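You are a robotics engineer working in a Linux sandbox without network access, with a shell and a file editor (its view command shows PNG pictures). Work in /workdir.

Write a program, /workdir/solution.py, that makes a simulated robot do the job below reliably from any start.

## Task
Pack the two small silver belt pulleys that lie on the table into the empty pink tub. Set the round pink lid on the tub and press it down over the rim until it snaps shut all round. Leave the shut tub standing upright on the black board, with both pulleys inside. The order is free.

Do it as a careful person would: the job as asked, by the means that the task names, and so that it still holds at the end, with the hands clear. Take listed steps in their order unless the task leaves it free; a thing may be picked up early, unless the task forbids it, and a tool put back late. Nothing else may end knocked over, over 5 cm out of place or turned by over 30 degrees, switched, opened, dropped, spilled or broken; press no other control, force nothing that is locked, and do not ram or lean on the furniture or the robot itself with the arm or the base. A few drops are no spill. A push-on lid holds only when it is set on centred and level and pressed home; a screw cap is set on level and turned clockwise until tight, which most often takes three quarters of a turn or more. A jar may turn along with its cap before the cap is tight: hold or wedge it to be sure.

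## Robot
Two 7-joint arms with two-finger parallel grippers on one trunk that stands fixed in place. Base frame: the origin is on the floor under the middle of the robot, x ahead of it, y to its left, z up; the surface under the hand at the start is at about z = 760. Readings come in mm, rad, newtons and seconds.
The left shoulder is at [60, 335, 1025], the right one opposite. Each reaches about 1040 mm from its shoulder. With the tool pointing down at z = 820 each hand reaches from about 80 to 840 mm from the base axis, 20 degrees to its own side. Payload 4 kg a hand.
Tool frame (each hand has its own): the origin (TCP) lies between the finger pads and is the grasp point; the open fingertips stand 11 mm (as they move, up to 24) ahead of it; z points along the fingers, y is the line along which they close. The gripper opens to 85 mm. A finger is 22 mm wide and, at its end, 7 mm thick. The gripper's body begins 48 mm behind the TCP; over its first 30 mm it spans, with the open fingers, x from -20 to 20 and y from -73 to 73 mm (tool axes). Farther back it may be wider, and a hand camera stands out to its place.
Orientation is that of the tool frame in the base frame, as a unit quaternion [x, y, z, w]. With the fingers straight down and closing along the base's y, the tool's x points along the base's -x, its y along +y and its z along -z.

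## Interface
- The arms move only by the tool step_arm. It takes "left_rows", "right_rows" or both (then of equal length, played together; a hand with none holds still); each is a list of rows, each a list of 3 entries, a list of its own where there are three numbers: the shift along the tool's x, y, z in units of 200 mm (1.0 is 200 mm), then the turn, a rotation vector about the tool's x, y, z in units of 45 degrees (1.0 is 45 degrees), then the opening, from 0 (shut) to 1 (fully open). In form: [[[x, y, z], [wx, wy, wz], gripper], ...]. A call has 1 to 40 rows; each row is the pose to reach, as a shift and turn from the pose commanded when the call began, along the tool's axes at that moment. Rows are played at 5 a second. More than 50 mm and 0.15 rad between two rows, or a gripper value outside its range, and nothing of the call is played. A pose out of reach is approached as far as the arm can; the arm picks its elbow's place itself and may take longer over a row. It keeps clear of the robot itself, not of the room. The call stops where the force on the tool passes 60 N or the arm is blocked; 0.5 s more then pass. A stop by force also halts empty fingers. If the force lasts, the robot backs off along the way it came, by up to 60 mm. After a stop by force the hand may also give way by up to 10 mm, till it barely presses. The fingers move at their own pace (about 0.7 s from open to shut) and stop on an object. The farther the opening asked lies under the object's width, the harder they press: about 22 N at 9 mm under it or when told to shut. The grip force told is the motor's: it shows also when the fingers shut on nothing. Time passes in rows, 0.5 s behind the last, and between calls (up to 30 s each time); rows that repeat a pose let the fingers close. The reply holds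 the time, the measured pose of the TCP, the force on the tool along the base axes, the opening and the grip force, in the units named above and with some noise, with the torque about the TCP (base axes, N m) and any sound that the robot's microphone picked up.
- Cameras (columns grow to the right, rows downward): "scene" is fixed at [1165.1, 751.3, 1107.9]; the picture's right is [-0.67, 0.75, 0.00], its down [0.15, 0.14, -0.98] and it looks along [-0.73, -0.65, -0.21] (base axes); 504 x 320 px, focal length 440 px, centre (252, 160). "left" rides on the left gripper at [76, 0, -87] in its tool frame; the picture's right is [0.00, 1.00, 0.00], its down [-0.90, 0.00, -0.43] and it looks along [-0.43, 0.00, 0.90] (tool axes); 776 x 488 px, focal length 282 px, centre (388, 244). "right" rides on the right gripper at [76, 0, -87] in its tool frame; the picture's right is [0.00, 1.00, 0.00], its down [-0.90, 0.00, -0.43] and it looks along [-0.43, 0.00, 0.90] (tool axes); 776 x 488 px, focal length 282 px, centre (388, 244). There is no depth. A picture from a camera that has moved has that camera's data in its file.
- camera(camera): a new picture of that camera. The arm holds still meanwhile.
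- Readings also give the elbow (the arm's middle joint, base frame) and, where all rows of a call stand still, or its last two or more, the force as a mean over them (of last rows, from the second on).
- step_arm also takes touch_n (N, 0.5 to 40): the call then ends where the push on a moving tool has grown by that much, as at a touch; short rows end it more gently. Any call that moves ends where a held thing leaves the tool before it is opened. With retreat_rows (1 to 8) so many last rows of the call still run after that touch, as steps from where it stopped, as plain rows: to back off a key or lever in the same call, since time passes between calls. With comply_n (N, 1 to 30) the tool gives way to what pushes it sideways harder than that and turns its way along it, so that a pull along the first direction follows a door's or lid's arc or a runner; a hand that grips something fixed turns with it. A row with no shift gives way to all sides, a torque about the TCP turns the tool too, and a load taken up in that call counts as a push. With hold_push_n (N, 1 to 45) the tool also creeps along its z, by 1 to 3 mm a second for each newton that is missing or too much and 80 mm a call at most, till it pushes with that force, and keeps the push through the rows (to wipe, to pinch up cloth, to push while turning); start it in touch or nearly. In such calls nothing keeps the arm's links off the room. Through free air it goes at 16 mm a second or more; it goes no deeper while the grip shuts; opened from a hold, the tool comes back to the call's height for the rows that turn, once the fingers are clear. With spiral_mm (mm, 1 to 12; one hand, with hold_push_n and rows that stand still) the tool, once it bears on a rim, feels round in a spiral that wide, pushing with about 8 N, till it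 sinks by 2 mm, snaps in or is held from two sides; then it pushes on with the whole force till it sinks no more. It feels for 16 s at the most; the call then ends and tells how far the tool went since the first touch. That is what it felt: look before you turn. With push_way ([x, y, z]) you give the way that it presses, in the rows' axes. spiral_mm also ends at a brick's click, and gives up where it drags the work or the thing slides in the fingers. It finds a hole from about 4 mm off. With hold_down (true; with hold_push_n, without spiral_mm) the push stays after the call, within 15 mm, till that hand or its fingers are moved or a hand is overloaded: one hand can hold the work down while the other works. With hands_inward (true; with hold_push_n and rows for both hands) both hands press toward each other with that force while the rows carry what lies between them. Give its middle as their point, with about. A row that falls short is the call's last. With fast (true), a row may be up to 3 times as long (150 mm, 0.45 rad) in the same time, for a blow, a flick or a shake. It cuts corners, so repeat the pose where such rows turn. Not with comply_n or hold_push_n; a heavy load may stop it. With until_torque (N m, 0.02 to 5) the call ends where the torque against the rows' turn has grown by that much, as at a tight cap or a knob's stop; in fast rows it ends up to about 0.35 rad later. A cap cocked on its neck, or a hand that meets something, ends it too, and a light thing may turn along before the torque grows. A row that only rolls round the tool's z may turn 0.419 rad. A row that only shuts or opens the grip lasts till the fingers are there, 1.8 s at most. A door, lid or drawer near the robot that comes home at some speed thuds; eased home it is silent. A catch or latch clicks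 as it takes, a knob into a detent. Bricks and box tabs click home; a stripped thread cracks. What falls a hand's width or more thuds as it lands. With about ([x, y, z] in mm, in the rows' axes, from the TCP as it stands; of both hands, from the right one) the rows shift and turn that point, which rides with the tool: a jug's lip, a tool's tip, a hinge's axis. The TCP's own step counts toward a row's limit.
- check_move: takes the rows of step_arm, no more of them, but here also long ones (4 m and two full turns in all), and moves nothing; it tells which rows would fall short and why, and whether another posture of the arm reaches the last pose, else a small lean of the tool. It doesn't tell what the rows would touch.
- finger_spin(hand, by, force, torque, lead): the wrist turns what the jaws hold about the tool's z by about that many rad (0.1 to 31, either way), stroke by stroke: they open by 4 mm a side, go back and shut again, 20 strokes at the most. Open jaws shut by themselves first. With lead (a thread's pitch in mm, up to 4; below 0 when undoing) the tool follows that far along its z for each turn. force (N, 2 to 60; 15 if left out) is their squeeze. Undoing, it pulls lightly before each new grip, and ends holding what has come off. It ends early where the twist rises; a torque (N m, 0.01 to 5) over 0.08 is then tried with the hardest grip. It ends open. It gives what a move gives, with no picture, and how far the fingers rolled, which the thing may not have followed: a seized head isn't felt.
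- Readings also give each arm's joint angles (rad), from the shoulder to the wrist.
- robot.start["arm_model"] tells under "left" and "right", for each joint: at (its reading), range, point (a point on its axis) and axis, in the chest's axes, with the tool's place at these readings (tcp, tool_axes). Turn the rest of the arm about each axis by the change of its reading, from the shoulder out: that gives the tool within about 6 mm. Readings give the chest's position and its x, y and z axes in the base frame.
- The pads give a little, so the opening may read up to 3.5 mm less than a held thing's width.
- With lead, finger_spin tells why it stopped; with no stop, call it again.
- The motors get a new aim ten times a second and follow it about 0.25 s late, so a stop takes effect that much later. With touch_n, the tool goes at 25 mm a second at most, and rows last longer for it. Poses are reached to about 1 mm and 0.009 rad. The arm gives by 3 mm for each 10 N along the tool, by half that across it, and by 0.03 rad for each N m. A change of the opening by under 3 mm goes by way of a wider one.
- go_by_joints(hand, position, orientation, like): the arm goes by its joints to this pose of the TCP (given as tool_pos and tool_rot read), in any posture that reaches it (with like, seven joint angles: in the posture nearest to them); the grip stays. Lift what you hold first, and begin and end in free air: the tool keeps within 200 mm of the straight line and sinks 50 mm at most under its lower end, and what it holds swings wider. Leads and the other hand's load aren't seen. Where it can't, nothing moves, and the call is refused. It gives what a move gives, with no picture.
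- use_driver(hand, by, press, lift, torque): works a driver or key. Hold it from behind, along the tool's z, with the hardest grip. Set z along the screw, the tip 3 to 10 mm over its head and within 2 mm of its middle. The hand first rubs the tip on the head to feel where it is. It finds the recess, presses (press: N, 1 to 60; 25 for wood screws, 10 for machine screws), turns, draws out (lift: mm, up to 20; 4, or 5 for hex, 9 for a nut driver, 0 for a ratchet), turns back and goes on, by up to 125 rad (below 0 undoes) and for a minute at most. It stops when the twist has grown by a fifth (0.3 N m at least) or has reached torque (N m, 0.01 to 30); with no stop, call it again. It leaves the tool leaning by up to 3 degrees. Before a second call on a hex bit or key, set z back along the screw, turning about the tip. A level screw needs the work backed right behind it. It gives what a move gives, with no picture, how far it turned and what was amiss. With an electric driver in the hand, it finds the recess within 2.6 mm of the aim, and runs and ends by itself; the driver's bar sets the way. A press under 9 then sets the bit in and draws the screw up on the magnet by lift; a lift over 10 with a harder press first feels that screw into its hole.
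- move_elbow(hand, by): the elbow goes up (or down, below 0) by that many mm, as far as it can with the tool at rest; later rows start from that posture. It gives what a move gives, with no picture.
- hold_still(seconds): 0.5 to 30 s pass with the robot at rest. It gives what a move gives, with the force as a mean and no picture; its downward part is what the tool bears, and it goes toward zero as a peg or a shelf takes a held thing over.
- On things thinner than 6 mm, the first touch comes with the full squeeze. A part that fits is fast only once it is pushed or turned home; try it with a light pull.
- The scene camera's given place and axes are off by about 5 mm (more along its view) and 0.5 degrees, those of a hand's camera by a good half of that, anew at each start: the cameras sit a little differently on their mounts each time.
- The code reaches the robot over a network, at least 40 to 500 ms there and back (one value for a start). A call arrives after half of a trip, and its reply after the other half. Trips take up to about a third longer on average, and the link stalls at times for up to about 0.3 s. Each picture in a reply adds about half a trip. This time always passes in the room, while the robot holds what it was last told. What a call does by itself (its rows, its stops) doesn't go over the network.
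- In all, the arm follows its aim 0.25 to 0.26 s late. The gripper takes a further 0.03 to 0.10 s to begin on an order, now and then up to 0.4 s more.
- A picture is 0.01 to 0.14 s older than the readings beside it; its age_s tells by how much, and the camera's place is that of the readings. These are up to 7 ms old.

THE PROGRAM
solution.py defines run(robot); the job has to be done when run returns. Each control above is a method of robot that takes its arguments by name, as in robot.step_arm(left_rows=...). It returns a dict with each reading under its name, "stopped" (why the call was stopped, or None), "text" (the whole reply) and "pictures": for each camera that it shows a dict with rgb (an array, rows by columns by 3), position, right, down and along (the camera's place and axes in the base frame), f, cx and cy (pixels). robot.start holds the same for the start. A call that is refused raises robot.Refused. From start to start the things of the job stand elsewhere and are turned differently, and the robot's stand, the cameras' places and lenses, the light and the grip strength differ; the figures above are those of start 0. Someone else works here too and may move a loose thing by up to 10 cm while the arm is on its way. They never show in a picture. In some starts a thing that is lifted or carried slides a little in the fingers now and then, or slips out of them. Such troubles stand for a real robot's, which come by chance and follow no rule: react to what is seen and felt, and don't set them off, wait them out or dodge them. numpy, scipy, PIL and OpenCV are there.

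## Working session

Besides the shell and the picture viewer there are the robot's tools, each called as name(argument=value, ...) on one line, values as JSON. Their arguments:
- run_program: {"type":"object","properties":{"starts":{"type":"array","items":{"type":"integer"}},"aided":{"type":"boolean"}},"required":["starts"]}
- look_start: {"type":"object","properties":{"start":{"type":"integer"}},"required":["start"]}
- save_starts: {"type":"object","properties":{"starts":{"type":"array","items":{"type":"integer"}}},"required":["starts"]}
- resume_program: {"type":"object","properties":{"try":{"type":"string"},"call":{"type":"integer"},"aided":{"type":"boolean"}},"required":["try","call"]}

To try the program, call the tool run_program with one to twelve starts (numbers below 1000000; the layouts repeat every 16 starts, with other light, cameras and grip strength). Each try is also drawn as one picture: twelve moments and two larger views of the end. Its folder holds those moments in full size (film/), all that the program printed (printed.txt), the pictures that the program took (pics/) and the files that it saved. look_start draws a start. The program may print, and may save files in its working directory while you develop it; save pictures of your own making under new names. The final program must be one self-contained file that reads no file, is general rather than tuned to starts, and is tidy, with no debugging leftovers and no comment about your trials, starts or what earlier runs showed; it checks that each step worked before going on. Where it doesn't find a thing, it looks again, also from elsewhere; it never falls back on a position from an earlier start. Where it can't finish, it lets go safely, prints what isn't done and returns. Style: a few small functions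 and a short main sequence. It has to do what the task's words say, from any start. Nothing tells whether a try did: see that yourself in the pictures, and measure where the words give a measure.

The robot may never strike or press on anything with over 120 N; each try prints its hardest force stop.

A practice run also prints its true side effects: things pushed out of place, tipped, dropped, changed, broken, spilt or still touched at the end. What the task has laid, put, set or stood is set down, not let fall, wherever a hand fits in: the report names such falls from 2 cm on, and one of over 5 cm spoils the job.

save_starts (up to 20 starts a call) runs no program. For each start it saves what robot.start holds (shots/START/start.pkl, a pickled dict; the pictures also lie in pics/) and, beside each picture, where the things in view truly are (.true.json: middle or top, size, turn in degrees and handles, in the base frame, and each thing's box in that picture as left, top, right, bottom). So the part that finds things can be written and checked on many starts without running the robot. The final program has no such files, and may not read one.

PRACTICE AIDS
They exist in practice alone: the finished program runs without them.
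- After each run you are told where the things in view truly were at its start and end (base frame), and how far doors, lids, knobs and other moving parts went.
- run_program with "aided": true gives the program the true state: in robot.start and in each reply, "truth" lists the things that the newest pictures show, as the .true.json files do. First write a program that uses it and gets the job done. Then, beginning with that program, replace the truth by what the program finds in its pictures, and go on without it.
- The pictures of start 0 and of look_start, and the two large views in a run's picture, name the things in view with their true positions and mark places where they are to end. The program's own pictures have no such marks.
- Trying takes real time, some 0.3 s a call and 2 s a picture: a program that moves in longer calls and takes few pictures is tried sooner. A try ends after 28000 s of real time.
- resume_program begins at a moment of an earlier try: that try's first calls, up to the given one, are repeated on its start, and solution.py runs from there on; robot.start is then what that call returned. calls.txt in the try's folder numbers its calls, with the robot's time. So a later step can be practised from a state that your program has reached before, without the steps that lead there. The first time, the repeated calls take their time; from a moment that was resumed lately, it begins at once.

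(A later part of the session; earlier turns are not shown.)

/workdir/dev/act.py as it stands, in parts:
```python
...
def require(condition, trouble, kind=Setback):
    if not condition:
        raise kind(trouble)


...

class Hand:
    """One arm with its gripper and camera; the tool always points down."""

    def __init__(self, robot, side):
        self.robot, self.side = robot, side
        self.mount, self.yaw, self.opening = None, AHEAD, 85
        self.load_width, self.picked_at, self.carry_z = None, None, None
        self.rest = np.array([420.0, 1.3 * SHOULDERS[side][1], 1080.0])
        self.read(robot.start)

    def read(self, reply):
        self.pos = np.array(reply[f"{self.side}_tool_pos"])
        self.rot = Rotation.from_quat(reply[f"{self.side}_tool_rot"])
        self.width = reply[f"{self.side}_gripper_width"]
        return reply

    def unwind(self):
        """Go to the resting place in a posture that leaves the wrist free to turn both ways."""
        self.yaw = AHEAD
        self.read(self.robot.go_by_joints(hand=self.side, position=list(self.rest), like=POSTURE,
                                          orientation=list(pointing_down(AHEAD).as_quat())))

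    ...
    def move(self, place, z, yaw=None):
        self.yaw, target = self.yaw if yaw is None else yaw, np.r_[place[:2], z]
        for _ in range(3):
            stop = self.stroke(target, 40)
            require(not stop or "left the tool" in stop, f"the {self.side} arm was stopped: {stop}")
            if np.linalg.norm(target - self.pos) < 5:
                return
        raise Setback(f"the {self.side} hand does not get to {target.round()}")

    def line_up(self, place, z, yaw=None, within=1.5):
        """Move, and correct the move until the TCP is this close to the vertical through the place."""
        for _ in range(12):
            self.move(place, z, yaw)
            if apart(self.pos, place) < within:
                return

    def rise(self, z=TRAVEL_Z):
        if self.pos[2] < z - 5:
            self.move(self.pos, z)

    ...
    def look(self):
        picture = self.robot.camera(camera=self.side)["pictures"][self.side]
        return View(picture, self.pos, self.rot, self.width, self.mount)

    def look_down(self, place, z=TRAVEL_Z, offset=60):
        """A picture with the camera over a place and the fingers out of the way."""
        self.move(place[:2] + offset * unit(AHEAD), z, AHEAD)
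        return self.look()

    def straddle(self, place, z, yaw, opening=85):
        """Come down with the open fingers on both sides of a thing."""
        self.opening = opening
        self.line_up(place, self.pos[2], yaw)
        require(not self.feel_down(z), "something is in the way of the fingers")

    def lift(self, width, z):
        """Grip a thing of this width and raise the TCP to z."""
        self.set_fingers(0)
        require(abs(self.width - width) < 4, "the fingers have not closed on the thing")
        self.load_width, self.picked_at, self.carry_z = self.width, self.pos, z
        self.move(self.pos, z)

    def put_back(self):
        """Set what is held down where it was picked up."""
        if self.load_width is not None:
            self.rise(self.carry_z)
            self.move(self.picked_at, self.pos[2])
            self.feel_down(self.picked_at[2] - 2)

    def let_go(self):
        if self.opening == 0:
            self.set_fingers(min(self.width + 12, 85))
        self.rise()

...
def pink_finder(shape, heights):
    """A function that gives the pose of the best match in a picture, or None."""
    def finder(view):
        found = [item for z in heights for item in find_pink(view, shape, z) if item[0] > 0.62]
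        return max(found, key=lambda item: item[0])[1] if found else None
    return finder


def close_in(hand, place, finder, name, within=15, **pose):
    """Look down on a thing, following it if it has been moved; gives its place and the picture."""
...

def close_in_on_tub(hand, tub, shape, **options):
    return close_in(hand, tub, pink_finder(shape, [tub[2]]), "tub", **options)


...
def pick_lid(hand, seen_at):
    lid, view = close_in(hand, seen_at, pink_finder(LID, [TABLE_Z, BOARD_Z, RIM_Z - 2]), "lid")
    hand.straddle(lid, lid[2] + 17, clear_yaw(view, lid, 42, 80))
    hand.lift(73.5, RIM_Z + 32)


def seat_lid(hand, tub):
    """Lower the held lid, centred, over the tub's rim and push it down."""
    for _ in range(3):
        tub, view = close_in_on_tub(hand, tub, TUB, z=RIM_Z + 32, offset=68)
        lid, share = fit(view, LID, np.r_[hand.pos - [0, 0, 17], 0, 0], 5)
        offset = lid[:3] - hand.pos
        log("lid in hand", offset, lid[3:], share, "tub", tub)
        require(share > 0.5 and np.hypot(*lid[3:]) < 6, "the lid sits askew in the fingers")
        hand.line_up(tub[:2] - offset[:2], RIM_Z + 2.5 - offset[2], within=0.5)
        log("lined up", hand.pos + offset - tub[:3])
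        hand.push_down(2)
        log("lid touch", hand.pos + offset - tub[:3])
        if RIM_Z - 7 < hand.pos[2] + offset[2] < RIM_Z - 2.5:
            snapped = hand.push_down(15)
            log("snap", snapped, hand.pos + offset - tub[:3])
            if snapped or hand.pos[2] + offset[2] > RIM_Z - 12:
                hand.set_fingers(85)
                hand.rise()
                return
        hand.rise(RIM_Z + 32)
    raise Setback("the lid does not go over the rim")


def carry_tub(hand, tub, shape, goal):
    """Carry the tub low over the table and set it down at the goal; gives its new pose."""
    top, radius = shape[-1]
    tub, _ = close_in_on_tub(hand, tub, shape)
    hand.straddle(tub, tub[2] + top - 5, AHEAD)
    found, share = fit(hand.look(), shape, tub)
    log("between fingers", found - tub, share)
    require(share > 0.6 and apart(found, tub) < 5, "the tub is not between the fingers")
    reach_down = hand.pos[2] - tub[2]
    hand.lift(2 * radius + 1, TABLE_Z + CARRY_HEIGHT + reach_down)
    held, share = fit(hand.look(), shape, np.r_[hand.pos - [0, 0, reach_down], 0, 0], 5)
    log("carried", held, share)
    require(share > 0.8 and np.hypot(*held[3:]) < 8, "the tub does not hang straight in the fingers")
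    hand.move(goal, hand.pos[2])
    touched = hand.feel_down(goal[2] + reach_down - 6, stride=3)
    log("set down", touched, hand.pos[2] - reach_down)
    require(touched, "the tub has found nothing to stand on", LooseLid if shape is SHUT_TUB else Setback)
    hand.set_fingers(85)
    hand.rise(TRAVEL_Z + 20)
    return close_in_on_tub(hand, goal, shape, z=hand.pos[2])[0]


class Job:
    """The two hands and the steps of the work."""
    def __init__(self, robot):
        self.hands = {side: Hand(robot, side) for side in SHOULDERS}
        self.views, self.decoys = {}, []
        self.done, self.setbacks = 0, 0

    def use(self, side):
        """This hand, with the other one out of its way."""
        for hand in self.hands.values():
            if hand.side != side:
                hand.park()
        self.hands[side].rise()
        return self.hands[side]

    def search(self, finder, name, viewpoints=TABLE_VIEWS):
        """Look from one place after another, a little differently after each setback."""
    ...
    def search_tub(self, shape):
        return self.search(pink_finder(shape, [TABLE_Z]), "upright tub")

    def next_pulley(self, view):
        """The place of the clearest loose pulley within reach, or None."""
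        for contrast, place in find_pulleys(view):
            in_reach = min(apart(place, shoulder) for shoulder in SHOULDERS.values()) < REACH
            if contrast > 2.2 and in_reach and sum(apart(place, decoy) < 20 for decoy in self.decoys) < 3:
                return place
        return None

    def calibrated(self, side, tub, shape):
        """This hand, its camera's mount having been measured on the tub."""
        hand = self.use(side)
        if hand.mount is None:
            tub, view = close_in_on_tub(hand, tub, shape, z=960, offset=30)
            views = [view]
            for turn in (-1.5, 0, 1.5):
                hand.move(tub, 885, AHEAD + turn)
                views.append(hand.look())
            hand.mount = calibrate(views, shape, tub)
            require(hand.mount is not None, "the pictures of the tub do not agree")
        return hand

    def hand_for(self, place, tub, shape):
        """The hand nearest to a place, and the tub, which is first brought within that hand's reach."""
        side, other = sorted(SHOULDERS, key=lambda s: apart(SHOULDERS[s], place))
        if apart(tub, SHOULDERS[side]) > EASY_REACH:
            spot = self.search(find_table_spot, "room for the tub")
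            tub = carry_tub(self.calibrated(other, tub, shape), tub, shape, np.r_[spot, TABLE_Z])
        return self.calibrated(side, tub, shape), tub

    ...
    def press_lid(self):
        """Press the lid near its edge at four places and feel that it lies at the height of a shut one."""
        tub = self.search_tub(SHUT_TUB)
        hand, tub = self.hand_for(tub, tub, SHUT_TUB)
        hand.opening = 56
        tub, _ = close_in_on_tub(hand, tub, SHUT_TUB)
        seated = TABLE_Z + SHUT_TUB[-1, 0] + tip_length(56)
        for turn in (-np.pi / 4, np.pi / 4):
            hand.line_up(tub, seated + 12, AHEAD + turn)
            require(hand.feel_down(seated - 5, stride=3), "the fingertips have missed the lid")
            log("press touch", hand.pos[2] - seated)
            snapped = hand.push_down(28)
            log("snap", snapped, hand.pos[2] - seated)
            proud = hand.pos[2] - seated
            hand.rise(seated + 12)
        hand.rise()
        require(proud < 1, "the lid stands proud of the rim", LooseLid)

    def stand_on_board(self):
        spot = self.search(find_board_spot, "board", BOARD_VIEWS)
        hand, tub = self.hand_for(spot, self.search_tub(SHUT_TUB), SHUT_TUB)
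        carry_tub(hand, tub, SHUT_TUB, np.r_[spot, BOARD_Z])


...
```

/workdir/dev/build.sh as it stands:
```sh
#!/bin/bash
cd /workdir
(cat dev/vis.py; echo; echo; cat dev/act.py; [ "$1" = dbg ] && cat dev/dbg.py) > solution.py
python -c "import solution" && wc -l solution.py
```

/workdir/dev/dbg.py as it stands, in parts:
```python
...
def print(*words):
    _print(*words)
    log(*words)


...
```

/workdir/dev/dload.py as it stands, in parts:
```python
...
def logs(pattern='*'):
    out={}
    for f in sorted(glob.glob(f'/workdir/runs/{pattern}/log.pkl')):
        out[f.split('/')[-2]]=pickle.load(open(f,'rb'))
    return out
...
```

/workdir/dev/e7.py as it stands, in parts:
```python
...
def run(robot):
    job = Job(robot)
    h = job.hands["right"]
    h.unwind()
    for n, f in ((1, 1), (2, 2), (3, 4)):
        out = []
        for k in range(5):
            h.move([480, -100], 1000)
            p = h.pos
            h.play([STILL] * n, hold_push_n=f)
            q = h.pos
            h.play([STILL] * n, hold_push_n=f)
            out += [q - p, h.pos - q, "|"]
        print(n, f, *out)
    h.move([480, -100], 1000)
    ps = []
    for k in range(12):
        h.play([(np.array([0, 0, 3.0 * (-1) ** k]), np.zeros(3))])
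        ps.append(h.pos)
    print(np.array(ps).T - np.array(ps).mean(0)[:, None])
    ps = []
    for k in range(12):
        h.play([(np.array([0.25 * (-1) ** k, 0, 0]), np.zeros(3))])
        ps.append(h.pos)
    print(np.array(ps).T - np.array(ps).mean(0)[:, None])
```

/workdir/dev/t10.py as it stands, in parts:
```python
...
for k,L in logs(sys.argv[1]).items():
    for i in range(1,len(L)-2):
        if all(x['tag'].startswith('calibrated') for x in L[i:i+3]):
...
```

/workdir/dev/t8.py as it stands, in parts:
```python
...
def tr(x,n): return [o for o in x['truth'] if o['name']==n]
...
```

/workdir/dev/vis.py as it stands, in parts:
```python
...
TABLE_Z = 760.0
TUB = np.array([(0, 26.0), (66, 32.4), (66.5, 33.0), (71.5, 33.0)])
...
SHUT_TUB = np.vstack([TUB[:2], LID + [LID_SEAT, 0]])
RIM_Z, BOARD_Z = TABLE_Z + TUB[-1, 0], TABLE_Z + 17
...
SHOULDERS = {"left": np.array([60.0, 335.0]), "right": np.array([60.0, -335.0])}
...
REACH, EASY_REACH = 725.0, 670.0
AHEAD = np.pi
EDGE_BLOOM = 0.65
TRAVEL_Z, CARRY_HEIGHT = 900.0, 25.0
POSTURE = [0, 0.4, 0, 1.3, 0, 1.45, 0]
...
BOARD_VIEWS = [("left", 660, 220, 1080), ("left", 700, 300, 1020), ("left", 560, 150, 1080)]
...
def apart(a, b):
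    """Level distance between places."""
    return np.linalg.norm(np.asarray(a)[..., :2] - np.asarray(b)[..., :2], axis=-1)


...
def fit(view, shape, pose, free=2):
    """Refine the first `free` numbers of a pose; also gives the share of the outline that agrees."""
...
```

```bash
cd /workdir && python - <<'E'
s=open('dev/act.py').read()
s=s.replace("""            views = [view]
            for turn""","""            views = [view, hand.look_down(tub, **LID_LOOK)]
            hand.rise(885)
            for turn""")
s=s.replace("""    for _ in range(3):
        tub, view = close_in_on_tub(hand, tub, TUB, z=RIM_Z + 32, offset=68)""","""    for aside in LID_AIMS:
        tub, view = close_in_on_tub(hand, tub, TUB, **LID_LOOK)""")
s=s.replace("hand.line_up(tub[:2] - offset[:2], RIM_Z","hand.line_up(tub[:2] + aside - offset[:2], RIM_Z")
s=s.replace("hand.lift(73.5, RIM_Z + 32)","hand.lift(73.5, LID_LOOK[\"z\"])").replace("        hand.rise(RIM_Z + 32)","        hand.rise(LID_LOOK[\"z\"])")
s=s.replace("hand.straddle(tub, tub[2] + top - 5, AHEAD)","hand.straddle(tub, tub[2] + top - 15, AHEAD)")
s=s.replace("""    hand.move(goal, hand.pos[2])
    touched""","""    hand.move(goal, hand.pos[2])
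    log("arrived", *fit(hand.look(), shape, np.r_[hand.pos - [0, 0, reach_down], 0, 0], 5))
    touched""")
open('dev/act.py','w').write(s)
s=open('dev/vis.py').read()
s=s.replace("TRAVEL_Z, CARRY_HEIGHT = 900.0, 25.0","TRAVEL_Z, CARRY_HEIGHT = 900.0, 37.0\nLID_LOOK = {\"z\": RIM_Z + 32, \"offset\": 68}\nLID_AIMS = [(0, 0), (0, 0), (1.3, 0), (-1.3, 0), (0, 1.3), (0, -1.3)]")
open('dev/vis.py','w').write(s)
E
sed -i 's/range(1,len(L)-2)/range(2,len(L)-2)/' dev/t10.py
(cat dev/vis.py; echo; cat dev/act.py; cat <<'E'
def run(robot):
    job = Job(robot)
    for h in job.hands.values():
        h.unwind()
    def truth(h, name):
        return [o for o in robot.camera(camera=h.side)["truth"] if o["name"] == name]
    h = job.use("right"); h.move([490, -50], 1100)
    for name, width, grip_z, opening in (("pink tub", 67, 815, 85), ("pink tub lid", 73.5, 777, 85), ("belt pulley", 17, 785.5, 45)):
        for _ in range(3):
            try:
                h.rise(1000); h.move([490, 50 if h.side == "left" else -50], 1080, AHEAD)
                c = truth(h, name)[0]["centre"]
                h = job.use("left" if c[1] > 0 else "right"); h.opening = 85
                h.move(np.array(c[:2]) - [40, 0], 920, AHEAD)
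                c = min(truth(h, name), key=lambda o: apart(o["centre"], c))["centre"]
                h.straddle(c, grip_z, AHEAD, opening)
                h.lift(width, grip_z + 100)
                break
            except Setback as e:
                print(name, e); h.let_go()
        out = []
        try:
            for k in range(7):
                o = min(truth(h, name), key=lambda o: apart(o["centre"], h.pos))
                out.append("%d/%d" % (h.pos[2] - o["centre"][2], o.get("tilt", -1)))
                h.move(np.array(c[:2]) + [0, (200 if c[1] > 0 else -200) * (1 - k % 2)], grip_z + 100)
            h.put_back()
        except Setback as e:
            out.append("OUT")
            h.let_go(); h.move(h.pos, 1000)
            o = min(truth(h, name), key=lambda o: apart(o["centre"], h.pos)); out.append(str((o["centre"], o.get("tilt"))))
        h.let_go()
        print(name, " ".join(out))
E
) > solution.py
```

```text
(no output)
```

run_program(starts=[22], aided=true)

```text
start 22: the program ran to its end; ended at 114 s after 62 calls; force stops 0; side effects: none; picture: runs/022_start22/film.png
truly, at the start (base frame, mm): belt pulley middle [546.0, 117.0, 768.0], turned -112.0 degrees; pink tub middle [467.0, 55.0, 796.0], turned 101.0 degrees; belt pulley middle [379.0, -120.0, 768.0], turned 115.0 degrees; black board middle [784.0, 223.0, 768.0], turned -92.0 degrees; pink tub lid middle [480.0, -190.0, 765.0], turned -90.0 degrees; eraser middle [650.0, -220.0, 766.0], turned -110.0 degrees; marker pen middle [660.0, -350.0, 769.0], turned -78.0 degrees; yellow sticky flag middle [724.0, -18.0, 760.0], turned 138.0 degrees; small screwdriver middle [763.0, -94.0, 767.0], turned -53.0 degrees; sticky note pad middle [810.0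, -140.0, 769.0], turned -70.0 degrees; driver bit middle [829.0, -99.0, 763.0], turned -88.0 degrees; sponge middle [670.0, -520.0, 776.0]; yellow sticky flag middle [685.0, 248.0, 777.0], turned 85.0 degrees
truly, at the end (base frame, mm): belt pulley middle [545.0, 118.0, 768.0], turned -112.0 degrees; pink tub middle [468.0, 98.0, 796.0], turned 106.0 degrees; belt pulley middle [379.0, -120.0, 768.0], turned 115.0 degrees; black board middle [784.0, 223.0, 768.0], turned -92.0 degrees; yellow sticky flag middle [685.0, 248.0, 777.0], turned 85.0 degrees; yellow sticky flag middle [749.0, 231.0, 779.0], turned 178.0 degrees; yellow sticky flag middle [724.0, -18.0, 760.0], turned 138.0 degrees; small screwdriver middle [763.0, -94.0, 767.0], turned -53.0 degrees; pink tub lid middle [477.0, -266.0, 765.0], turned -62.0 degrees; eraser middle [650.0, -220.0, 766.0], turned -110.0 degrees; driver bit middle [829.0, -99.0, 763.0], turned -88.0 degrees; sticky note pad middle [810.0, -140.0, 769.0], turned -70.0 degrees; marker pen middle [660.0, -350.0, 769.0], turned -78.0 degrees; white block middle [785.0, 456.0, 883.0]; yellow pencil middle [863.0, -126.0, 764.0], turned -92.0 degrees; cardboard box lid middle [811.0, 454.0, 874.0], turned to -0.0 degrees (shut 0.0, open 150.0)
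truly, parts that move: cardboard box lid turns from 0 (shut) to 150 (open) degrees: -0 at the start, -0 to -0 on the way, -0 at the end
pink tub 17/0 13/0 OUT ([468.0, 98.0, 796.0], 0)
pink tub lid 12/0 OUT ([477.0, -266.0, 765.0], 0)
belt pulley 15/0 14/0 11/0 12/0 12/0 12/0 12/0
```

```bash
cd /workdir && python - <<'E'
s=open('solution.py').read()
s=s.replace('''out.append("%d/%d" % (h.pos[2] - o["centre"][2], o.get("tilt", -1)))''','''d = "%d,%d/%d" % (round(h.pos[0] - o["centre"][0]), round(h.pos[2] - o["centre"][2]), o.get("tilt", -1)); out.append(d)''')
s=s.replace("for k in range(7):","for k in range(5):")
open('solution.py','w').write(s)
E
cp solution.py dev/exp_slip.py
```

```text
(no output)
```

run_program(starts=[11,18,25,36,39,46], aided=true)

```text
start 11: the program ran to its end; ended at 128 s after 70 calls; force stops 0; side effects: pink tub tipped; marker was pushed out of place; picture: runs/023_start11/film.png
truly, at the start (base frame, mm): belt pulley middle [421.0, 167.0, 768.0], turned -39.0 degrees; pink tub middle [616.0, -319.0, 796.0], turned -179.0 degrees; belt pulley middle [463.0, 281.0, 768.0], turned 0.0 degrees; black board middle [776.0, 156.0, 768.0], turned -91.0 degrees; pink tub lid middle [530.0, -240.0, 765.0], turned -90.0 degrees; eraser middle [700.0, -270.0, 766.0], turned -110.0 degrees; marker pen middle [710.0, -400.0, 769.0], turned -78.0 degrees
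truly, at the end (base frame, mm): belt pulley middle [419.0, 166.0, 768.0], turned -25.0 degrees; pink tub middle [678.0, -368.0, 789.0], turned -115.0 degrees; belt pulley middle [463.0, 281.0, 768.0], turned 0.0 degrees; black board middle [776.0, 156.0, 768.0], turned -91.0 degrees; yellow sticky flag middle [677.0, 178.0, 777.0], turned 86.0 degrees; yellow sticky flag middle [741.0, 163.0, 779.0], turned 179.0 degrees; pink tub lid middle [533.0, -365.0, 765.0], turned -122.0 degrees; sponge middle [720.0, -570.0, 776.0]; yellow sticky flag middle [774.0, -68.0, 760.0], turned 138.0 degrees
truly, parts that move: cardboard box lid turns from 0 (shut) to 150 (open) degrees: -0 at the start, -0 to -0 on the way, -0 at the end
pink tub the fingers have not closed on the thing
pink tub 0,20/0 1,20/1 2,19/1 OUT ([678.0, -368.0, 789.0], 84)
pink tub lid -2,12/0 OUT ([533.0, -365.0, 765.0], 0)
belt pulley 0,18/0 0,18/0 0,17/0 -1,18/0 0,17/0

start 18: the program ran to its end; ended at 130 s after 68 calls; force stops 0; side effects: pink tub tipped; picture: runs/023_start18/film.png
truly, at the start (base frame, mm): belt pulley middle [420.0, 357.0, 768.0], turned 93.0 degrees; pink tub middle [465.0, 23.0, 796.0], turned 75.0 degrees; belt pulley middle [547.0, -86.0, 768.0], turned 99.0 degrees; black board middle [734.0, 223.0, 768.0], turned -92.0 degrees; pink tub lid middle [430.0, -190.0, 765.0], turned -90.0 degrees; yellow sticky flag middle [635.0, 248.0, 777.0], turned 85.0 degrees; eraser middle [600.0, -220.0, 766.0], turned -110.0 degrees; white block middle [735.0, 456.0, 883.0]; yellow sticky flag middle [699.0, 231.0, 779.0], turned 178.0 degrees; cardboard box lid middle [761.0, 454.0, 874.0], turned to -0.0 degrees (shut 0.0, open 150.0); yellow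 sticky flag middle [674.0, -18.0, 760.0], turned 138.0 degrees; marker pen middle [610.0, -350.0, 769.0], turned -78.0 degrees; small screwdriver middle [713.0, -94.0, 767.0], turned -53.0 degrees; cardboard box middle [757.0, 455.0, 816.0], turned -93.0 degrees; sticky note pad middle [760.0, -139.0, 769.0], turned -70.0 degrees
truly, at the end (base frame, mm): belt pulley middle [422.0, 355.0, 768.0], turned 93.0 degrees; pink tub middle [362.0, 134.0, 789.0], turned 91.0 degrees; belt pulley middle [547.0, -86.0, 768.0], turned 99.0 degrees; black board middle [734.0, 223.0, 768.0], turned -92.0 degrees; yellow sticky flag middle [635.0, 248.0, 777.0], turned 85.0 degrees; yellow sticky flag middle [699.0, 231.0, 779.0], turned 178.0 degrees; white block middle [735.0, 456.0, 883.0]; cardboard box lid middle [761.0, 454.0, 874.0], turned to -0.0 degrees (shut 0.0, open 150.0); cardboard box middle [757.0, 455.0, 816.0], turned -93.0 degrees; sponge middle [620.0, -520.0, 776.0]; marker pen middle [610.0, -350.0, 769.0], turned -78.0 degrees; flux remover bottle trigger middle [640.0, -709.0, 940.0], turned to -0.0 degrees (shut 0.0, open 20.0); flux remover bottle middle [630.0, -680.0, 872.0], turned 110.0 degrees; pink tub lid middle [429.0, -195.0, 765.0], turned -90.0 degrees; eraser middle [600.0, -220.0, 766.0], turned -110.0 degrees
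truly, parts that move: cardboard box lid turns from 0 (shut) to 150 (open) degrees: -0 at the start, -0 to -0 on the way, -0 at the end; flux remover bottle trigger turns from 0 (shut) to 20 (open) degrees: -0 at the start, -0 to -0 on the way, -0 at the end
pink tub -1,20/0 -1,20/0 OUT ([362.0, 134.0, 789.0], 84)
pink tub lid -1,12/0 -1,11/0 -1,11/0 0,11/0 0,11/0
belt pulley -1,16/0 -1,16/1 -1,17/0 -1,17/0 -1,17/1

start 25: the program ran to its end; ended at 149 s after 83 calls; force stops 0; side effects: none; picture: runs/023_start25/film.png
truly, at the start (base frame, mm): belt pulley middle [620.0, 66.0, 768.0], turned 146.0 degrees; pink tub middle [467.0, 50.0, 796.0], turned -175.0 degrees; belt pulley middle [620.0, 7.0, 768.0], turned 124.0 degrees; black board middle [834.0, 223.0, 768.0], turned -92.0 degrees; pink tub lid middle [530.0, -190.0, 765.0], turned -90.0 degrees; eraser middle [700.0, -220.0, 766.0], turned -110.0 degrees
truly, at the end (base frame, mm): belt pulley middle [617.0, 64.0, 768.0], turned 148.0 degrees; pink tub middle [466.0, 52.0, 796.0], turned -174.0 degrees; belt pulley middle [620.0, 7.0, 768.0], turned 124.0 degrees; black board middle [834.0, 223.0, 768.0], turned -92.0 degrees; yellow sticky flag middle [774.0, -18.0, 760.0], turned 138.0 degrees; yellow sticky flag middle [735.0, 248.0, 777.0], turned 85.0 degrees; yellow sticky flag middle [799.0, 231.0, 779.0], turned 178.0 degrees; small screwdriver middle [813.0, -94.0, 767.0], turned -53.0 degrees; pink tub lid middle [530.0, -193.0, 765.0], turned -90.0 degrees; eraser middle [700.0, -220.0, 766.0], turned -110.0 degrees; driver bit middle [879.0, -99.0, 763.0], turned -88.0 degrees; sticky note pad middle [860.0, -140.0, 769.0], turned -70.0 degrees;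 yellow jar lid middle [961.0, -194.0, 844.0], turned -90.0 degrees; white block middle [835.0, 456.0, 883.0]
truly, parts that move: cardboard box lid turns from 0 (shut) to 150 (open) degrees: -0 at the start, -0 to -0 on the way, -0 at the end
pink tub -2,19/1 -2,19/1 -1,19/0 -2,18/0 -1,18/1
pink tub lid 0,11/1 0,12/0 0,12/1 0,12/0 0,12/0
belt pulley 1,19/0 2,20/0 2,19/0 2,19/0 2,19/0

start 36: the program ran to its end; ended at 164 s after 81 calls; force stops 0; side effects: none; picture: runs/023_start36/film.png
truly, at the start (base frame, mm): belt pulley middle [489.0, 76.0, 768.0], turned -46.0 degrees; pink tub middle [416.0, -25.0, 796.0], turned 104.0 degrees; belt pulley middle [534.0, 290.0, 768.0], turned 175.0 degrees; black board middle [785.0, 225.0, 768.0], turned 178.0 degrees; pink tub lid middle [530.0, -190.0, 765.0], turned -90.0 degrees
truly, at the end (base frame, mm): belt pulley middle [498.0, -96.0, 768.0], turned -59.0 degrees; pink tub middle [417.0, -23.0, 796.0], turned 101.0 degrees; belt pulley middle [534.0, 290.0, 768.0], turned 175.0 degrees; black board middle [785.0, 225.0, 768.0], turned 178.0 degrees; yellow sticky flag middle [774.0, -18.0, 760.0], turned 138.0 degrees; eraser middle [700.0, -220.0, 766.0], turned -110.0 degrees; pink tub lid middle [530.0, -328.0, 765.0], turned -99.0 degrees; small screwdriver middle [813.0, -94.0, 767.0], turned -53.0 degrees; sticky note pad middle [860.0, -139.0, 769.0], turned -70.0 degrees
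truly, parts that move: flux remover bottle trigger turns from 0 (shut) to 20 (open) degrees: -0 at the start, -0 to -0 on the way, -0 at the end
pink tub -2,19/3 -3,17/3 -2,16/3 -2,16/3 -2,16/3
pink tub lid -1,16/0 -1,16/1 0,16/1 -2,16/0 -1,17/0 OUT ([530.0, -328.0, 765.0], 0)
belt pulley the fingers have not closed on the thing
belt pulley 2,16/0 1,16/0 OUT ([498.0, -96.0, 768.0], 0)

start 39: the program ran to its end; ended at 131 s after 81 calls; force stops 0; side effects: none; picture: runs/023_start39/film.png
truly, at the start (base frame, mm): belt pulley middle [601.0, 36.0, 768.0], turned -129.0 degrees; pink tub middle [591.0, -31.0, 796.0], turned 75.0 degrees; belt pulley middle [447.0, 297.0, 768.0], turned -60.0 degrees; black board middle [834.0, 224.0, 768.0], turned -92.0 degrees; pink tub lid middle [530.0, -190.0, 765.0], turned -90.0 degrees; eraser middle [700.0, -220.0, 766.0], turned -110.0 degrees; marker pen middle [710.0, -350.0, 769.0], turned -78.0 degrees
truly, at the end (base frame, mm): belt pulley middle [602.0, 208.0, 768.0], turned -92.0 degrees; pink tub middle [516.0, -79.0, 796.0], turned 76.0 degrees; belt pulley middle [447.0, 297.0, 768.0], turned -60.0 degrees; black board middle [834.0, 224.0, 768.0], turned -92.0 degrees; yellow sticky flag middle [735.0, 248.0, 777.0], turned 85.0 degrees; yellow sticky flag middle [799.0, 231.0, 779.0], turned 178.0 degrees; white block middle [835.0, 456.0, 883.0]; cardboard box lid middle [861.0, 455.0, 874.0], turned to -0.0 degrees (shut 0.0, open 150.0); pink tub lid middle [526.0, -246.0, 765.0], turned -57.0 degrees; cardboard box middle [857.0, 455.0, 816.0], turned -93.0 degrees; yellow sticky flag middle [774.0, -18.0, 760.0], turned 138.0 degrees; marker pen middle [710.0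, -350.0, 769.0], turned -78.0 degrees
truly, parts that move: cardboard box lid turns from 0 (shut) to 150 (open) degrees: -0 at the start, -0 to -0 on the way, -0 at the end
pink tub the fingers have not closed on the thing
pink tub 1,19/0 1,18/0 1,18/0 0,19/0 1,18/1
pink tub lid -2,14/0 -2,14/1 -1,14/0 -2,15/0 OUT ([526.0, -246.0, 765.0], 0)
belt pulley 1,17/0 0,16/1 1,17/1 1,17/1 1,17/0 OUT ([602.0, 208.0, 768.0], 0)

start 46: the program ran to its end; ended at 124 s after 78 calls; force stops 0; side effects: none; picture: runs/023_start46/film.png
truly, at the start (base frame, mm): belt pulley middle [457.0, 431.0, 768.0], turned -158.0 degrees; pink tub middle [460.0, -45.0, 796.0], turned -57.0 degrees; belt pulley middle [603.0, -28.0, 768.0], turned 43.0 degrees; black board middle [834.0, 223.0, 768.0], turned -92.0 degrees; pink tub lid middle [530.0, -190.0, 765.0], turned -90.0 degrees; eraser middle [700.0, -220.0, 766.0], turned -110.0 degrees
truly, at the end (base frame, mm): belt pulley middle [455.0, 432.0, 768.0], turned -157.0 degrees; pink tub middle [458.0, -48.0, 796.0], turned -56.0 degrees; belt pulley middle [603.0, -28.0, 768.0], turned 43.0 degrees; black board middle [834.0, 223.0, 768.0], turned -92.0 degrees; yellow sticky flag middle [735.0, 248.0, 777.0], turned 85.0 degrees; white block middle [835.0, 456.0, 883.0]; pink tub lid middle [532.0, -245.0, 765.0], turned -116.0 degrees; cardboard box lid middle [861.0, 454.0, 874.0], turned to -0.0 degrees (shut 0.0, open 150.0); yellow sticky flag middle [799.0, 231.0, 779.0], turned 178.0 degrees; cardboard box middle [857.0, 455.0, 816.0], turned -93.0 degrees; marker pen middle [710.0, -350.0, 769.0], turned -78.0 degrees; sponge middle [720.0, -520.0, 776.0]
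truly, parts that move: cardboard box lid turns from 0 (shut) to 150 (open) degrees: -0 at the start, -0 to -0 on the way, -0 at the end
pink tub 4,19/0 4,19/0 4,19/0 5,18/3 5,18/3
pink tub lid -1,12/0 0,12/1 -1,12/0 -1,13/0 -1,12/0 OUT ([532.0, -245.0, 765.0], 0)
belt pulley 2,17/0 2,16/0 2,12/0 2,12/0 2,13/0
```

```bash
cd /workdir && (cat dev/vis.py; echo; cat dev/act.py; cat <<'E'
def run(robot):
    job = Job(robot)
    for h in job.hands.values():
        h.unwind()
    def truth(h, name):
        return [o for o in robot.camera(camera=h.side)["truth"] if o["name"] == name]
    name = "pink tub"; moves = 0
    h = job.use("right"); h.move([490, -50], 1100); c = truth(h, name)[0]["centre"]
    h = job.use("left" if c[1] > -100 else "right")
    while moves < 14:
        out = []
        try:
            h.opening = 85
            h.move(np.array(c[:2]) - [40, 0], 920, AHEAD)
            o = truth(h, name)[0]; c = o["centre"]
            if o.get("tilt", 0) > 20:
                print("toppled"); return
            h.straddle(c, 816.5, AHEAD)
            h.lift(67, 816.5 + 37)
            while moves < 14:
                o = truth(h, name)[0]
                out.append("%d/%d" % (round(h.pos[2] - o["centre"][2]), o.get("tilt", -1)))
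                moves += 1
                h.move([420, -60] if moves % 2 else [570, 120], 816.5 + 37)
            h.put_back()
        except Setback as e:
            out.append(str(e)[:20]); moves += 0 if isinstance(e, Slip) else 2; c = h.pos
        h.let_go()
        print(" ".join(out))
E
) > solution.py
```

```text
(no output)
```

run_program(starts=[11,18,22,36], aided=true)

```text
start 11: the program ran to its end; ended at 82 s after 44 calls; force stops 0; side effects: none; picture: runs/024_start11/film.png
truly, at the start (base frame, mm): belt pulley middle [421.0, 167.0, 768.0], turned -39.0 degrees; pink tub middle [616.0, -319.0, 796.0], turned -179.0 degrees; belt pulley middle [463.0, 281.0, 768.0], turned 0.0 degrees; black board middle [776.0, 156.0, 768.0], turned -91.0 degrees; pink tub lid middle [530.0, -240.0, 765.0], turned -90.0 degrees; eraser middle [700.0, -270.0, 766.0], turned -110.0 degrees; marker pen middle [710.0, -400.0, 769.0], turned -78.0 degrees
truly, at the end (base frame, mm): belt pulley middle [421.0, 167.0, 768.0], turned -39.0 degrees; pink tub middle [615.0, -320.0, 796.0], turned -173.0 degrees; belt pulley middle [463.0, 281.0, 768.0], turned 0.0 degrees; black board middle [776.0, 156.0, 768.0], turned -91.0 degrees; eraser middle [700.0, -270.0, 766.0], turned -110.0 degrees; pink tub lid middle [530.0, -240.0, 765.0], turned -90.0 degrees; marker pen middle [710.0, -400.0, 769.0], turned -78.0 degrees; sponge middle [720.0, -570.0, 776.0]; sticky note pad middle [860.0, -190.0, 769.0], turned -70.0 degrees; small screwdriver middle [813.0, -144.0, 767.0], turned -53.0 degrees; aa battery middle [900.0, -399.0, 767.0], turned 0.0 degrees; yellow sticky flag middle [774.0, -68.0, 760.0], turned 138.0 degrees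; aa battery middle [896.0, -432.0, 767.0], turned 5.0 degrees; aa battery middle [892.0, -462.0, 767.0], turned 10.0 degrees; driver bit middle [879.0, -149.0, 763.0], turned -88.0 degrees; circuit board middle [840.0, -540.0, 767.0], turned -84.0 degrees
truly, parts that move: cardboard box lid turns from 0 (shut) to 150 (open) degrees: -0 at the start, -0 to -0 on the way, -0 at the end; control box power switch turns from -9 (shut) to 9 (open) degrees: 9 at the start, 9 to 9 on the way, 9 at the end
20/0 21/0 21/0 21/0 21/0 21/0 20/0 20/0 20/1 20/0 20/0 20/1 20/0 20/1

start 18: the program ran to its end; ended at 82 s after 45 calls; force stops 0; side effects: none; picture: runs/024_start18/film.png
truly, at the start (base frame, mm): belt pulley middle [420.0, 357.0, 768.0], turned 93.0 degrees; pink tub middle [465.0, 23.0, 796.0], turned 75.0 degrees; belt pulley middle [547.0, -86.0, 768.0], turned 99.0 degrees; black board middle [734.0, 223.0, 768.0], turned -92.0 degrees; pink tub lid middle [430.0, -190.0, 765.0], turned -90.0 degrees; yellow sticky flag middle [635.0, 248.0, 777.0], turned 85.0 degrees; eraser middle [600.0, -220.0, 766.0], turned -110.0 degrees; white block middle [735.0, 456.0, 883.0]; yellow sticky flag middle [699.0, 231.0, 779.0], turned 178.0 degrees; cardboard box lid middle [761.0, 454.0, 874.0], turned to -0.0 degrees (shut 0.0, open 150.0); yellow sticky flag middle [674.0, -18.0, 760.0], turned 138.0 degrees; marker pen middle [610.0, -350.0, 769.0], turned -78.0 degrees; small screwdriver middle [713.0, -94.0, 767.0], turned -53.0 degrees; cardboard box middle [757.0, 455.0, 816.0], turned -93.0 degrees; sticky note pad middle [760.0, -139.0, 769.0], turned -70.0 degrees
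truly, at the end (base frame, mm): belt pulley middle [420.0, 357.0, 768.0], turned 93.0 degrees; pink tub middle [489.0, -52.0, 796.0], turned 78.0 degrees; belt pulley middle [547.0, -86.0, 768.0], turned 99.0 degrees; black board middle [734.0, 223.0, 768.0], turned -92.0 degrees; pink tub lid middle [430.0, -190.0, 765.0], turned -90.0 degrees; yellow sticky flag middle [674.0, -18.0, 760.0], turned 138.0 degrees; eraser middle [600.0, -220.0, 766.0], turned -110.0 degrees; small screwdriver middle [713.0, -94.0, 767.0], turned -53.0 degrees; sticky note pad middle [760.0, -139.0, 769.0], turned -70.0 degrees; driver bit middle [779.0, -99.0, 763.0], turned -88.0 degrees; marker pen middle [610.0, -350.0, 769.0], turned -78.0 degrees; yellow pencil middle [813.0, -126.0, 764.0], turned -92.0 degrees; yellow sticky flag middle [635.0, 248.0, 777.0], turned 85.0 degrees; yellow sticky flag middle [699.0, 231.0, 779.0], turned 178.0 degrees; sponge middle [620.0, -520.0, 776.0]; flux remover bottle trigger middle [640.0, -709.0, 940.0], turned to -0.0 degrees (shut 0.0, open 20.0)
truly, parts that move: cardboard box lid turns from 0 (shut) to 150 (open) degrees: -0 at the start, -0 to -0 on the way, -0 at the end; flux remover bottle trigger turns from 0 (shut) to 20 (open) degrees: -0 at the start, -0 to -0 on the way, -0 at the end
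something is in the 
22/1 23/1 23/0 23/0 23/0 23/0 21/2 21/3 21/3 22/2 21/3 22/3

start 22: the program ran to its end; ended at 120 s after 72 calls; force stops 0; side effects: none; picture: runs/024_start22/film.png
truly, at the start (base frame, mm): belt pulley middle [546.0, 117.0, 768.0], turned -112.0 degrees; pink tub middle [467.0, 55.0, 796.0], turned 101.0 degrees; belt pulley middle [379.0, -120.0, 768.0], turned 115.0 degrees; black board middle [784.0, 223.0, 768.0], turned -92.0 degrees; pink tub lid middle [480.0, -190.0, 765.0], turned -90.0 degrees; eraser middle [650.0, -220.0, 766.0], turned -110.0 degrees; marker pen middle [660.0, -350.0, 769.0], turned -78.0 degrees; yellow sticky flag middle [724.0, -18.0, 760.0], turned 138.0 degrees; small screwdriver middle [763.0, -94.0, 767.0], turned -53.0 degrees; sticky note pad middle [810.0, -140.0, 769.0], turned -70.0 degrees; driver bit middle [829.0, -99.0, 763.0], turned -88.0 degrees; sponge middle [670.0, -520.0, 776.0]; yellow sticky flag middle [685.0, 248.0, 777.0], turned 85.0 degrees
truly, at the end (base frame, mm): belt pulley middle [546.0, 117.0, 768.0], turned -112.0 degrees; pink tub middle [540.0, 20.0, 796.0], turned 86.0 degrees; belt pulley middle [379.0, -120.0, 768.0], turned 115.0 degrees; black board middle [784.0, 223.0, 768.0], turned -92.0 degrees; yellow sticky flag middle [724.0, -18.0, 760.0], turned 138.0 degrees; pink tub lid middle [480.0, -190.0, 765.0], turned -90.0 degrees; small screwdriver middle [763.0, -94.0, 767.0], turned -53.0 degrees; eraser middle [650.0, -220.0, 766.0], turned -110.0 degrees; yellow sticky flag middle [685.0, 248.0, 777.0], turned 85.0 degrees; yellow sticky flag middle [749.0, 231.0, 779.0], turned 178.0 degrees; driver bit middle [829.0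, -99.0, 763.0], turned -88.0 degrees; sticky note pad middle [810.0, -140.0, 769.0], turned -70.0 degrees; yellow pencil middle [863.0, -126.0, 764.0], turned -92.0 degrees; marker pen middle [660.0, -350.0, 769.0], turned -78.0 degrees; yellow jar lid middle [911.0, -194.0, 844.0], turned -90.0 degrees
truly, parts that move: cardboard box lid turns from 0 (shut) to 150 (open) degrees: -0 at the start, -0 to -0 on the way, -0 at the end
22/0 21/0 15/3 15/3 15/2 15/2 15/3 the load slipped out
21/1 the load slipped out
20/0 20/0 20/0 the load slipped out
the fingers have not
19/0

start 36: the program ran to its end; ended at 101 s after 53 calls; force stops 0; side effects: none; picture: runs/024_start36/film.png
truly, at the start (base frame, mm): belt pulley middle [489.0, 76.0, 768.0], turned -46.0 degrees; pink tub middle [416.0, -25.0, 796.0], turned 104.0 degrees; belt pulley middle [534.0, 290.0, 768.0], turned 175.0 degrees; black board middle [785.0, 225.0, 768.0], turned 178.0 degrees; pink tub lid middle [530.0, -190.0, 765.0], turned -90.0 degrees
truly, at the end (base frame, mm): belt pulley middle [489.0, 76.0, 768.0], turned -46.0 degrees; pink tub middle [445.0, -64.0, 796.0], turned 34.0 degrees; belt pulley middle [534.0, 290.0, 768.0], turned 175.0 degrees; black board middle [785.0, 225.0, 768.0], turned 178.0 degrees; pink tub lid middle [530.0, -190.0, 765.0], turned -90.0 degrees; eraser middle [700.0, -220.0, 766.0], turned -110.0 degrees; yellow sticky flag middle [774.0, -18.0, 760.0], turned 138.0 degrees; small screwdriver middle [813.0, -94.0, 767.0], turned -53.0 degrees; marker pen middle [710.0, -350.0, 769.0], turned -78.0 degrees; sponge middle [720.0, -520.0, 776.0]; sticky note pad middle [860.0, -139.0, 769.0], turned -70.0 degrees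; flux remover bottle trigger middle [740.0, -709.0, 940.0], turned to -0.0 degrees (shut 0.0, open 20.0); flux remover bottle middle [730.0, -680.0, 872.0], turned 110.0 degrees
truly, parts that move: flux remover bottle trigger turns from 0 (shut) to 20 (open) degrees: -0 at the start, -0 to -0 on the way, -0 at the end; cardboard box lid turns from 0 (shut) to 150 (open) degrees: -0 at the start, -0 to -0 on the way, -0 at the end
21/1 20/1 20/0 the load slipped out
21/0 20/0 21/0 20/0 20/0 19/2 20/2 12/0 12/1 12/1 12/1
```

```bash
cd /workdir && python - <<'E'
s=open('dev/act.py').read()
s=s.replace('''def close_in_on_tub(hand, tub, shape, **options):
    return close_in(hand, tub, pink_finder(shape, [tub[2]]), "tub", **options)
''','''def tub_finder(shape):
    return pink_finder(shape, [TABLE_Z] if shape is TUB else [TABLE_Z, BOARD_Z])


def close_in_on_tub(hand, tub, shape, **options):
    return close_in(hand, tub, tub_finder(shape), "tub", **options)
''')
s=s.replace("self.search(pink_finder(shape, [TABLE_Z]), \"upright tub\")","self.search(tub_finder(shape), \"upright tub\")")
s=s.replace('''    return close_in_on_tub(hand, goal, shape, z=hand.pos[2])[0]
''','''    tub, _ = close_in_on_tub(hand, goal, shape, z=hand.pos[2])
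    require(tub[2] == goal[2], "the tub does not stand where it was set down")
    return tub
''')
s=s.replace('''        side, other = sorted(SHOULDERS, key=lambda s: apart(SHOULDERS[s], place))
''','''        side = nearest_side(place)
''')
s=s.replace("self.calibrated(other, tub, shape)","self.calibrated(nearest_side(tub), tub, shape)")
s=s.replace("in_reach = min(apart(place, shoulder) for shoulder in SHOULDERS.values()) < REACH","in_reach = apart(place, SHOULDERS[nearest_side(place)]) < REACH")
s=s.replace('''class Hand:
''','''def nearest_side(place):
    return "left" if place[1] > 0 else "right"


class Hand:
''')
s=s.replace("seated = TABLE_Z + SHUT_TUB","seated = tub[2] + SHUT_TUB")
s=s.replace('''        spot = self.search(find_board_spot, "board", BOARD_VIEWS)
        hand, tub = self.hand_for(spot, self.search_tub(SHUT_TUB), SHUT_TUB)
        carry_tub(hand, tub, SHUT_TUB, np.r_[spot, BOARD_Z])
''','''        tub = self.search_tub(SHUT_TUB)
        if self.board_spot is None or apart(tub, self.board_spot) > 150:
            self.board_spot = self.search(find_board_spot, "board", BOARD_VIEWS)
        hand, tub = self.hand_for(self.board_spot, tub, SHUT_TUB)
        carry_tub(hand, tub, SHUT_TUB, np.r_[self.board_spot, BOARD_Z])
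''')
s=s.replace("        self.views, self.decoys = {}, []\n","        self.views, self.decoys, self.board_spot = {}, [], None\n")
s=s.replace("if apart(tub, SHOULDERS[side]) > EASY_REACH:","if apart(tub, SHOULDERS[side]) > EASY_REACH and tub[2] == TABLE_Z:")
open('dev/act.py','w').write(s)
E
dev/build.sh dbg
```

```text
758 solution.py
```

run_program(starts=[22], aided=true)

```text
start 22: the program ran to its end; ended at 326 s after 181 calls; force stops 0; side effects: none; picture: runs/025_start22/film.png
truly, at the start (base frame, mm): belt pulley middle [546.0, 117.0, 768.0], turned -112.0 degrees; pink tub middle [467.0, 55.0, 796.0], turned 101.0 degrees; belt pulley middle [379.0, -120.0, 768.0], turned 115.0 degrees; black board middle [784.0, 223.0, 768.0], turned -92.0 degrees; pink tub lid middle [480.0, -190.0, 765.0], turned -90.0 degrees; eraser middle [650.0, -220.0, 766.0], turned -110.0 degrees; marker pen middle [660.0, -350.0, 769.0], turned -78.0 degrees; yellow sticky flag middle [724.0, -18.0, 760.0], turned 138.0 degrees; small screwdriver middle [763.0, -94.0, 767.0], turned -53.0 degrees; sticky note pad middle [810.0, -140.0, 769.0], turned -70.0 degrees; driver bit middle [829.0, -99.0, 763.0], turned -88.0 degrees; sponge middle [670.0, -520.0, 776.0]; yellow sticky flag middle [685.0, 248.0, 777.0], turned 85.0 degrees
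truly, at the end (base frame, mm): pink tub middle [725.0, 157.0, 813.0], turned 102.0 degrees; black board middle [784.0, 223.0, 768.0], turned -92.0 degrees; marker pen middle [660.0, -350.0, 769.0], turned -78.0 degrees; white block middle [785.0, 456.0, 883.0]; cardboard box lid middle [811.0, 454.0, 874.0], turned to -0.0 degrees (shut 0.0, open 150.0); eraser middle [650.0, -220.0, 766.0], turned -110.0 degrees; yellow sticky flag middle [685.0, 248.0, 777.0], turned 85.0 degrees
truly, parts that move: cardboard box lid turns from 0 (shut) to 150 (open) degrees: -0 at the start, -0 to -0 on the way, -0 at the end
set_lid: the lid does not go over the rim
```

```bash
cd /workdir && sed -n '7,60p' runs/025_start22/dbg.txt | cut -c1-110 | grep -v "lined up"; python dev/t8.py '025*' | cut -c12-160
```

```text
[23] lid in hand [ -1.9   1.2 -17. ] [0.  0.3] 0.98 tub [468.   56.9 760.    0.    0. ]
[23] lid touch [-0.4  0.7 72.2]
[24] lid in hand [ -1.6   1.3 -17.7] [-0.5  0.7] 0.97 tub [468.5  57.3 760.    0.    0. ]
[24] lid touch [-0.2  0.6 71.2]
[25] lid in hand [ -1.1   0.2 -17.3] [-0.7 -0.3] 0.99 tub [468.6  57.4 760.    0.    0. ]
[25] lid touch [ 1.5 -0.4 71.9]
[26] lid in hand [ -0.9   0.8 -17.8] [-0.2  0.2] 1.00 tub [468.8  57.  760.    0.    0. ]
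[26] lid touch [-1.3  0.6 71.1]
[27] lid in hand [ -0.7   0.3 -17.9] [0.1 0.5] 0.98 tub [468.6  56.3 760.    0.    0. ]
[27] lid touch [-0.2  1.3 71.3]
[28] lid in hand [ -1.    0.5 -17.8] [-0.4  0.2] 0.99 tub [468.6  56.4 760.    0.    0. ]
[28] lid touch [ 0.4 -1.1 71.4]
[28] set_lid: the lid does not go over the rim
[31] lid in hand [  0.3   0.3 -18.7] [-0.  -0.3] 0.97 tub [468.7  56.4 760.    0.    0. ]
[31] lid touch [-0.1  0.8 67.3]
[31]    right t=249 [469.4  57.8 844.6] 73.10  ['heard: snap']
[31] snap True [ 1.   1.7 65.9]
[31] done: lid set on
[33] press touch 0.40
[33] snap False -1.30
[33]    left t=273 [468.8  58.  861.1] 56.40 stopped in row 1 (left hand): the held thing left the tool; the c
[33] press touch 0.30
[33] snap False -1.20
[33]    left t=286 [469.7  58.2 865.4] 56.10 stopped in row 1 (left hand): the held thing left the tool; the c
[33] done: lid pressed home
[37] between fingers [0.1 0.2 0.  0.  0. ] 1.00
[38] carried [466.7  58.7 795.6   0.    0.5] 0.89
[39] arrived [723.5 155.4 796.5   0.2   0.5] 0.91
[39] set down True 777.70
[40] done: tub stood on the board
 21 m[ 1.5 -1.7 -6.1 -2.3 -1.1  0.7] lid err [0.6 0.1 0.5] tilt [0. 0.] 0 a1.00
 22 m[ 1.5 -1.7 -6.1 -2.3 -1.1  0.7] lid err [0.4 0.1 0.1] tilt [-0.   0.4] 0 a0.97 tub err [-0.  -0.1] z760.3
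 23 m[ 1.5 -1.7 -6.1 -2.3 -1.1  0.7] lid err [ 0.4  0.4 -0.5] tilt [-0.5  0.7] 0 a0.97 tub err [0.5 0.3] z760.1
 24 m[ 1.5 -1.7 -6.1 -2.3 -1.1  0.7] lid err [ 0.8  0.2 -0.2] tilt [-0.6 -0.4] 0 a0.99 tub err [0.6 0.4] z760.6
 25 m[ 1.5 -1.7 -6.1 -2.3 -1.1  0.7] lid err [ 0.8  0.8 -0.6] tilt [-0.1  0.1] 0 a0.99 tub err [0.8 1. ] z760.2
 26 m[ 1.5 -1.7 -6.1 -2.3 -1.1  0.7] lid err [0.8 0.  0.3] tilt [0.1 0.5] 1 a0.98 tub err [0.6 0.3] z760.1
 27 m[ 1.5 -1.7 -6.1 -2.3 -1.1  0.7] lid err [-0.   0.1 -0.7] tilt [-0.5  0.1] 0 a0.99 tub err [0.6 0.4] z760.1
 29 m[ 1.5 -1.7 -6.1 -2.3 -1.1  0.7] lid err [0.5 0.5 0.7] tilt [0. 0.] 0 a1.00
 30 m[ 1.5 -1.7 -6.1 -2.3 -1.1  0.7] lid err [0.1 0.2 0. ] tilt [ 0.  -0.3] 0 a0.97 tub err [0.7 0.4] z760.4
```

```bash
cd /workdir && for d in runs/01[689]* ; do echo -n "${d#runs/0} "; grep "lid touch" $d/dbg.txt | head -4 | sed 's/.*touch//' | tr '\n' ' '; grep -m1 "snap [TF].*\[" $d/dbg.txt | sed 's/.*snap//' | cut -c1-25; done; python dev/t8.py '025*' > /dev/null; python - <<'E'
import sys; sys.path.insert(0,'dev')
from dload import *; from vis import *
np.set_printoptions(precision=2,suppress=True,linewidth=200)
L=logs('025*')['025_start22']
for x in L[22:28]+L[30:31]:
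    r=Rotation.from_quat(x['rot']); print(x['pos'],(r*Rotation.from_quat([1,0,0,0]).inv()).as_rotvec()*100,x['width'],tr(x,'pink tub lid')[0]['centre'],tr(x,'pink tub')[0]['centre'])
E
```

```text
16_start1  [ 0.7  0.1 67. ]  True [ 1.7  0.6 65.8] (a
18_start12  [ 0.2  0.3 67.8]  True [ 1.   0.7 66.4]
19_start18  [ 0.1 -0.  67.5]  True [ 0.7  1.3 65.9]
19_start19  [-0.2  0.2 67.3]  True [ 1.1  0.9 65.6]
19_start20  [-0.7  0.6 66.1]  True [ 0.1  0.9 64.8]
19_start22  [ 0.6  0.2 67.2]  True [ 1.2  1.3 66.1]
19_start23  [ 0.3  0.1 67.8]  True [ 1.1  0.7 66.3]
19_start25  [-0.2 -0.5 71.2]  [-0.1 -0.5 71.4]  [ 0.5  0.3 71.5]  [-0.  -0.2 71.3]  True [ 1.   0.5 65.8]
19_start26  [-0.7  0.1 67.2]  True [ 0.2  1.  66.1]
19_start29  [-0.3  0.6 67.7]  True [ 0.9  2.  66.4]
19_start30  [ 0.1  0.3 66.8]  True [ 1.6  1.3 65.4]
19_start31  [ 0.5  0.8 67.9]  True [ 1.8  1.6 66.9]
[400.3  58.9 863.1] [0.  0.4 0. ] 74.4 [398.0, 60.0, 851.0] [468.0, 57.0, 796.0]
[401.   57.1 863.2] [-0.2  0.  -0.6] 74.4 [399.0, 58.0, 851.0] [468.0, 57.0, 796.0]
[400.   57.  864.1] [ 0.2 -0.6 -0.2] 74.4 [398.0, 57.0, 852.0] [468.0, 57.0, 796.0]
[400.7  57.  864.2] [ 0.2 -0.4  0. ] 74.4 [399.0, 57.0, 852.0] [468.0, 56.0, 796.0]
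[399.5  56.7 864.2] [ 0.6  0.4 -0.8] 74.4 [398.0, 57.0, 852.0] [468.0, 56.0, 796.0]
[401.   55.6 863.1] [-0.2 -0.4  0.2] 74.4 [400.0, 56.0, 851.0] [468.0, 56.0, 796.0]
[400.8  55.9 863.7] [ 0.2 -0.2  0.4] 73.1 [401.0, 56.0, 850.0] [468.0, 56.0, 796.0]
```

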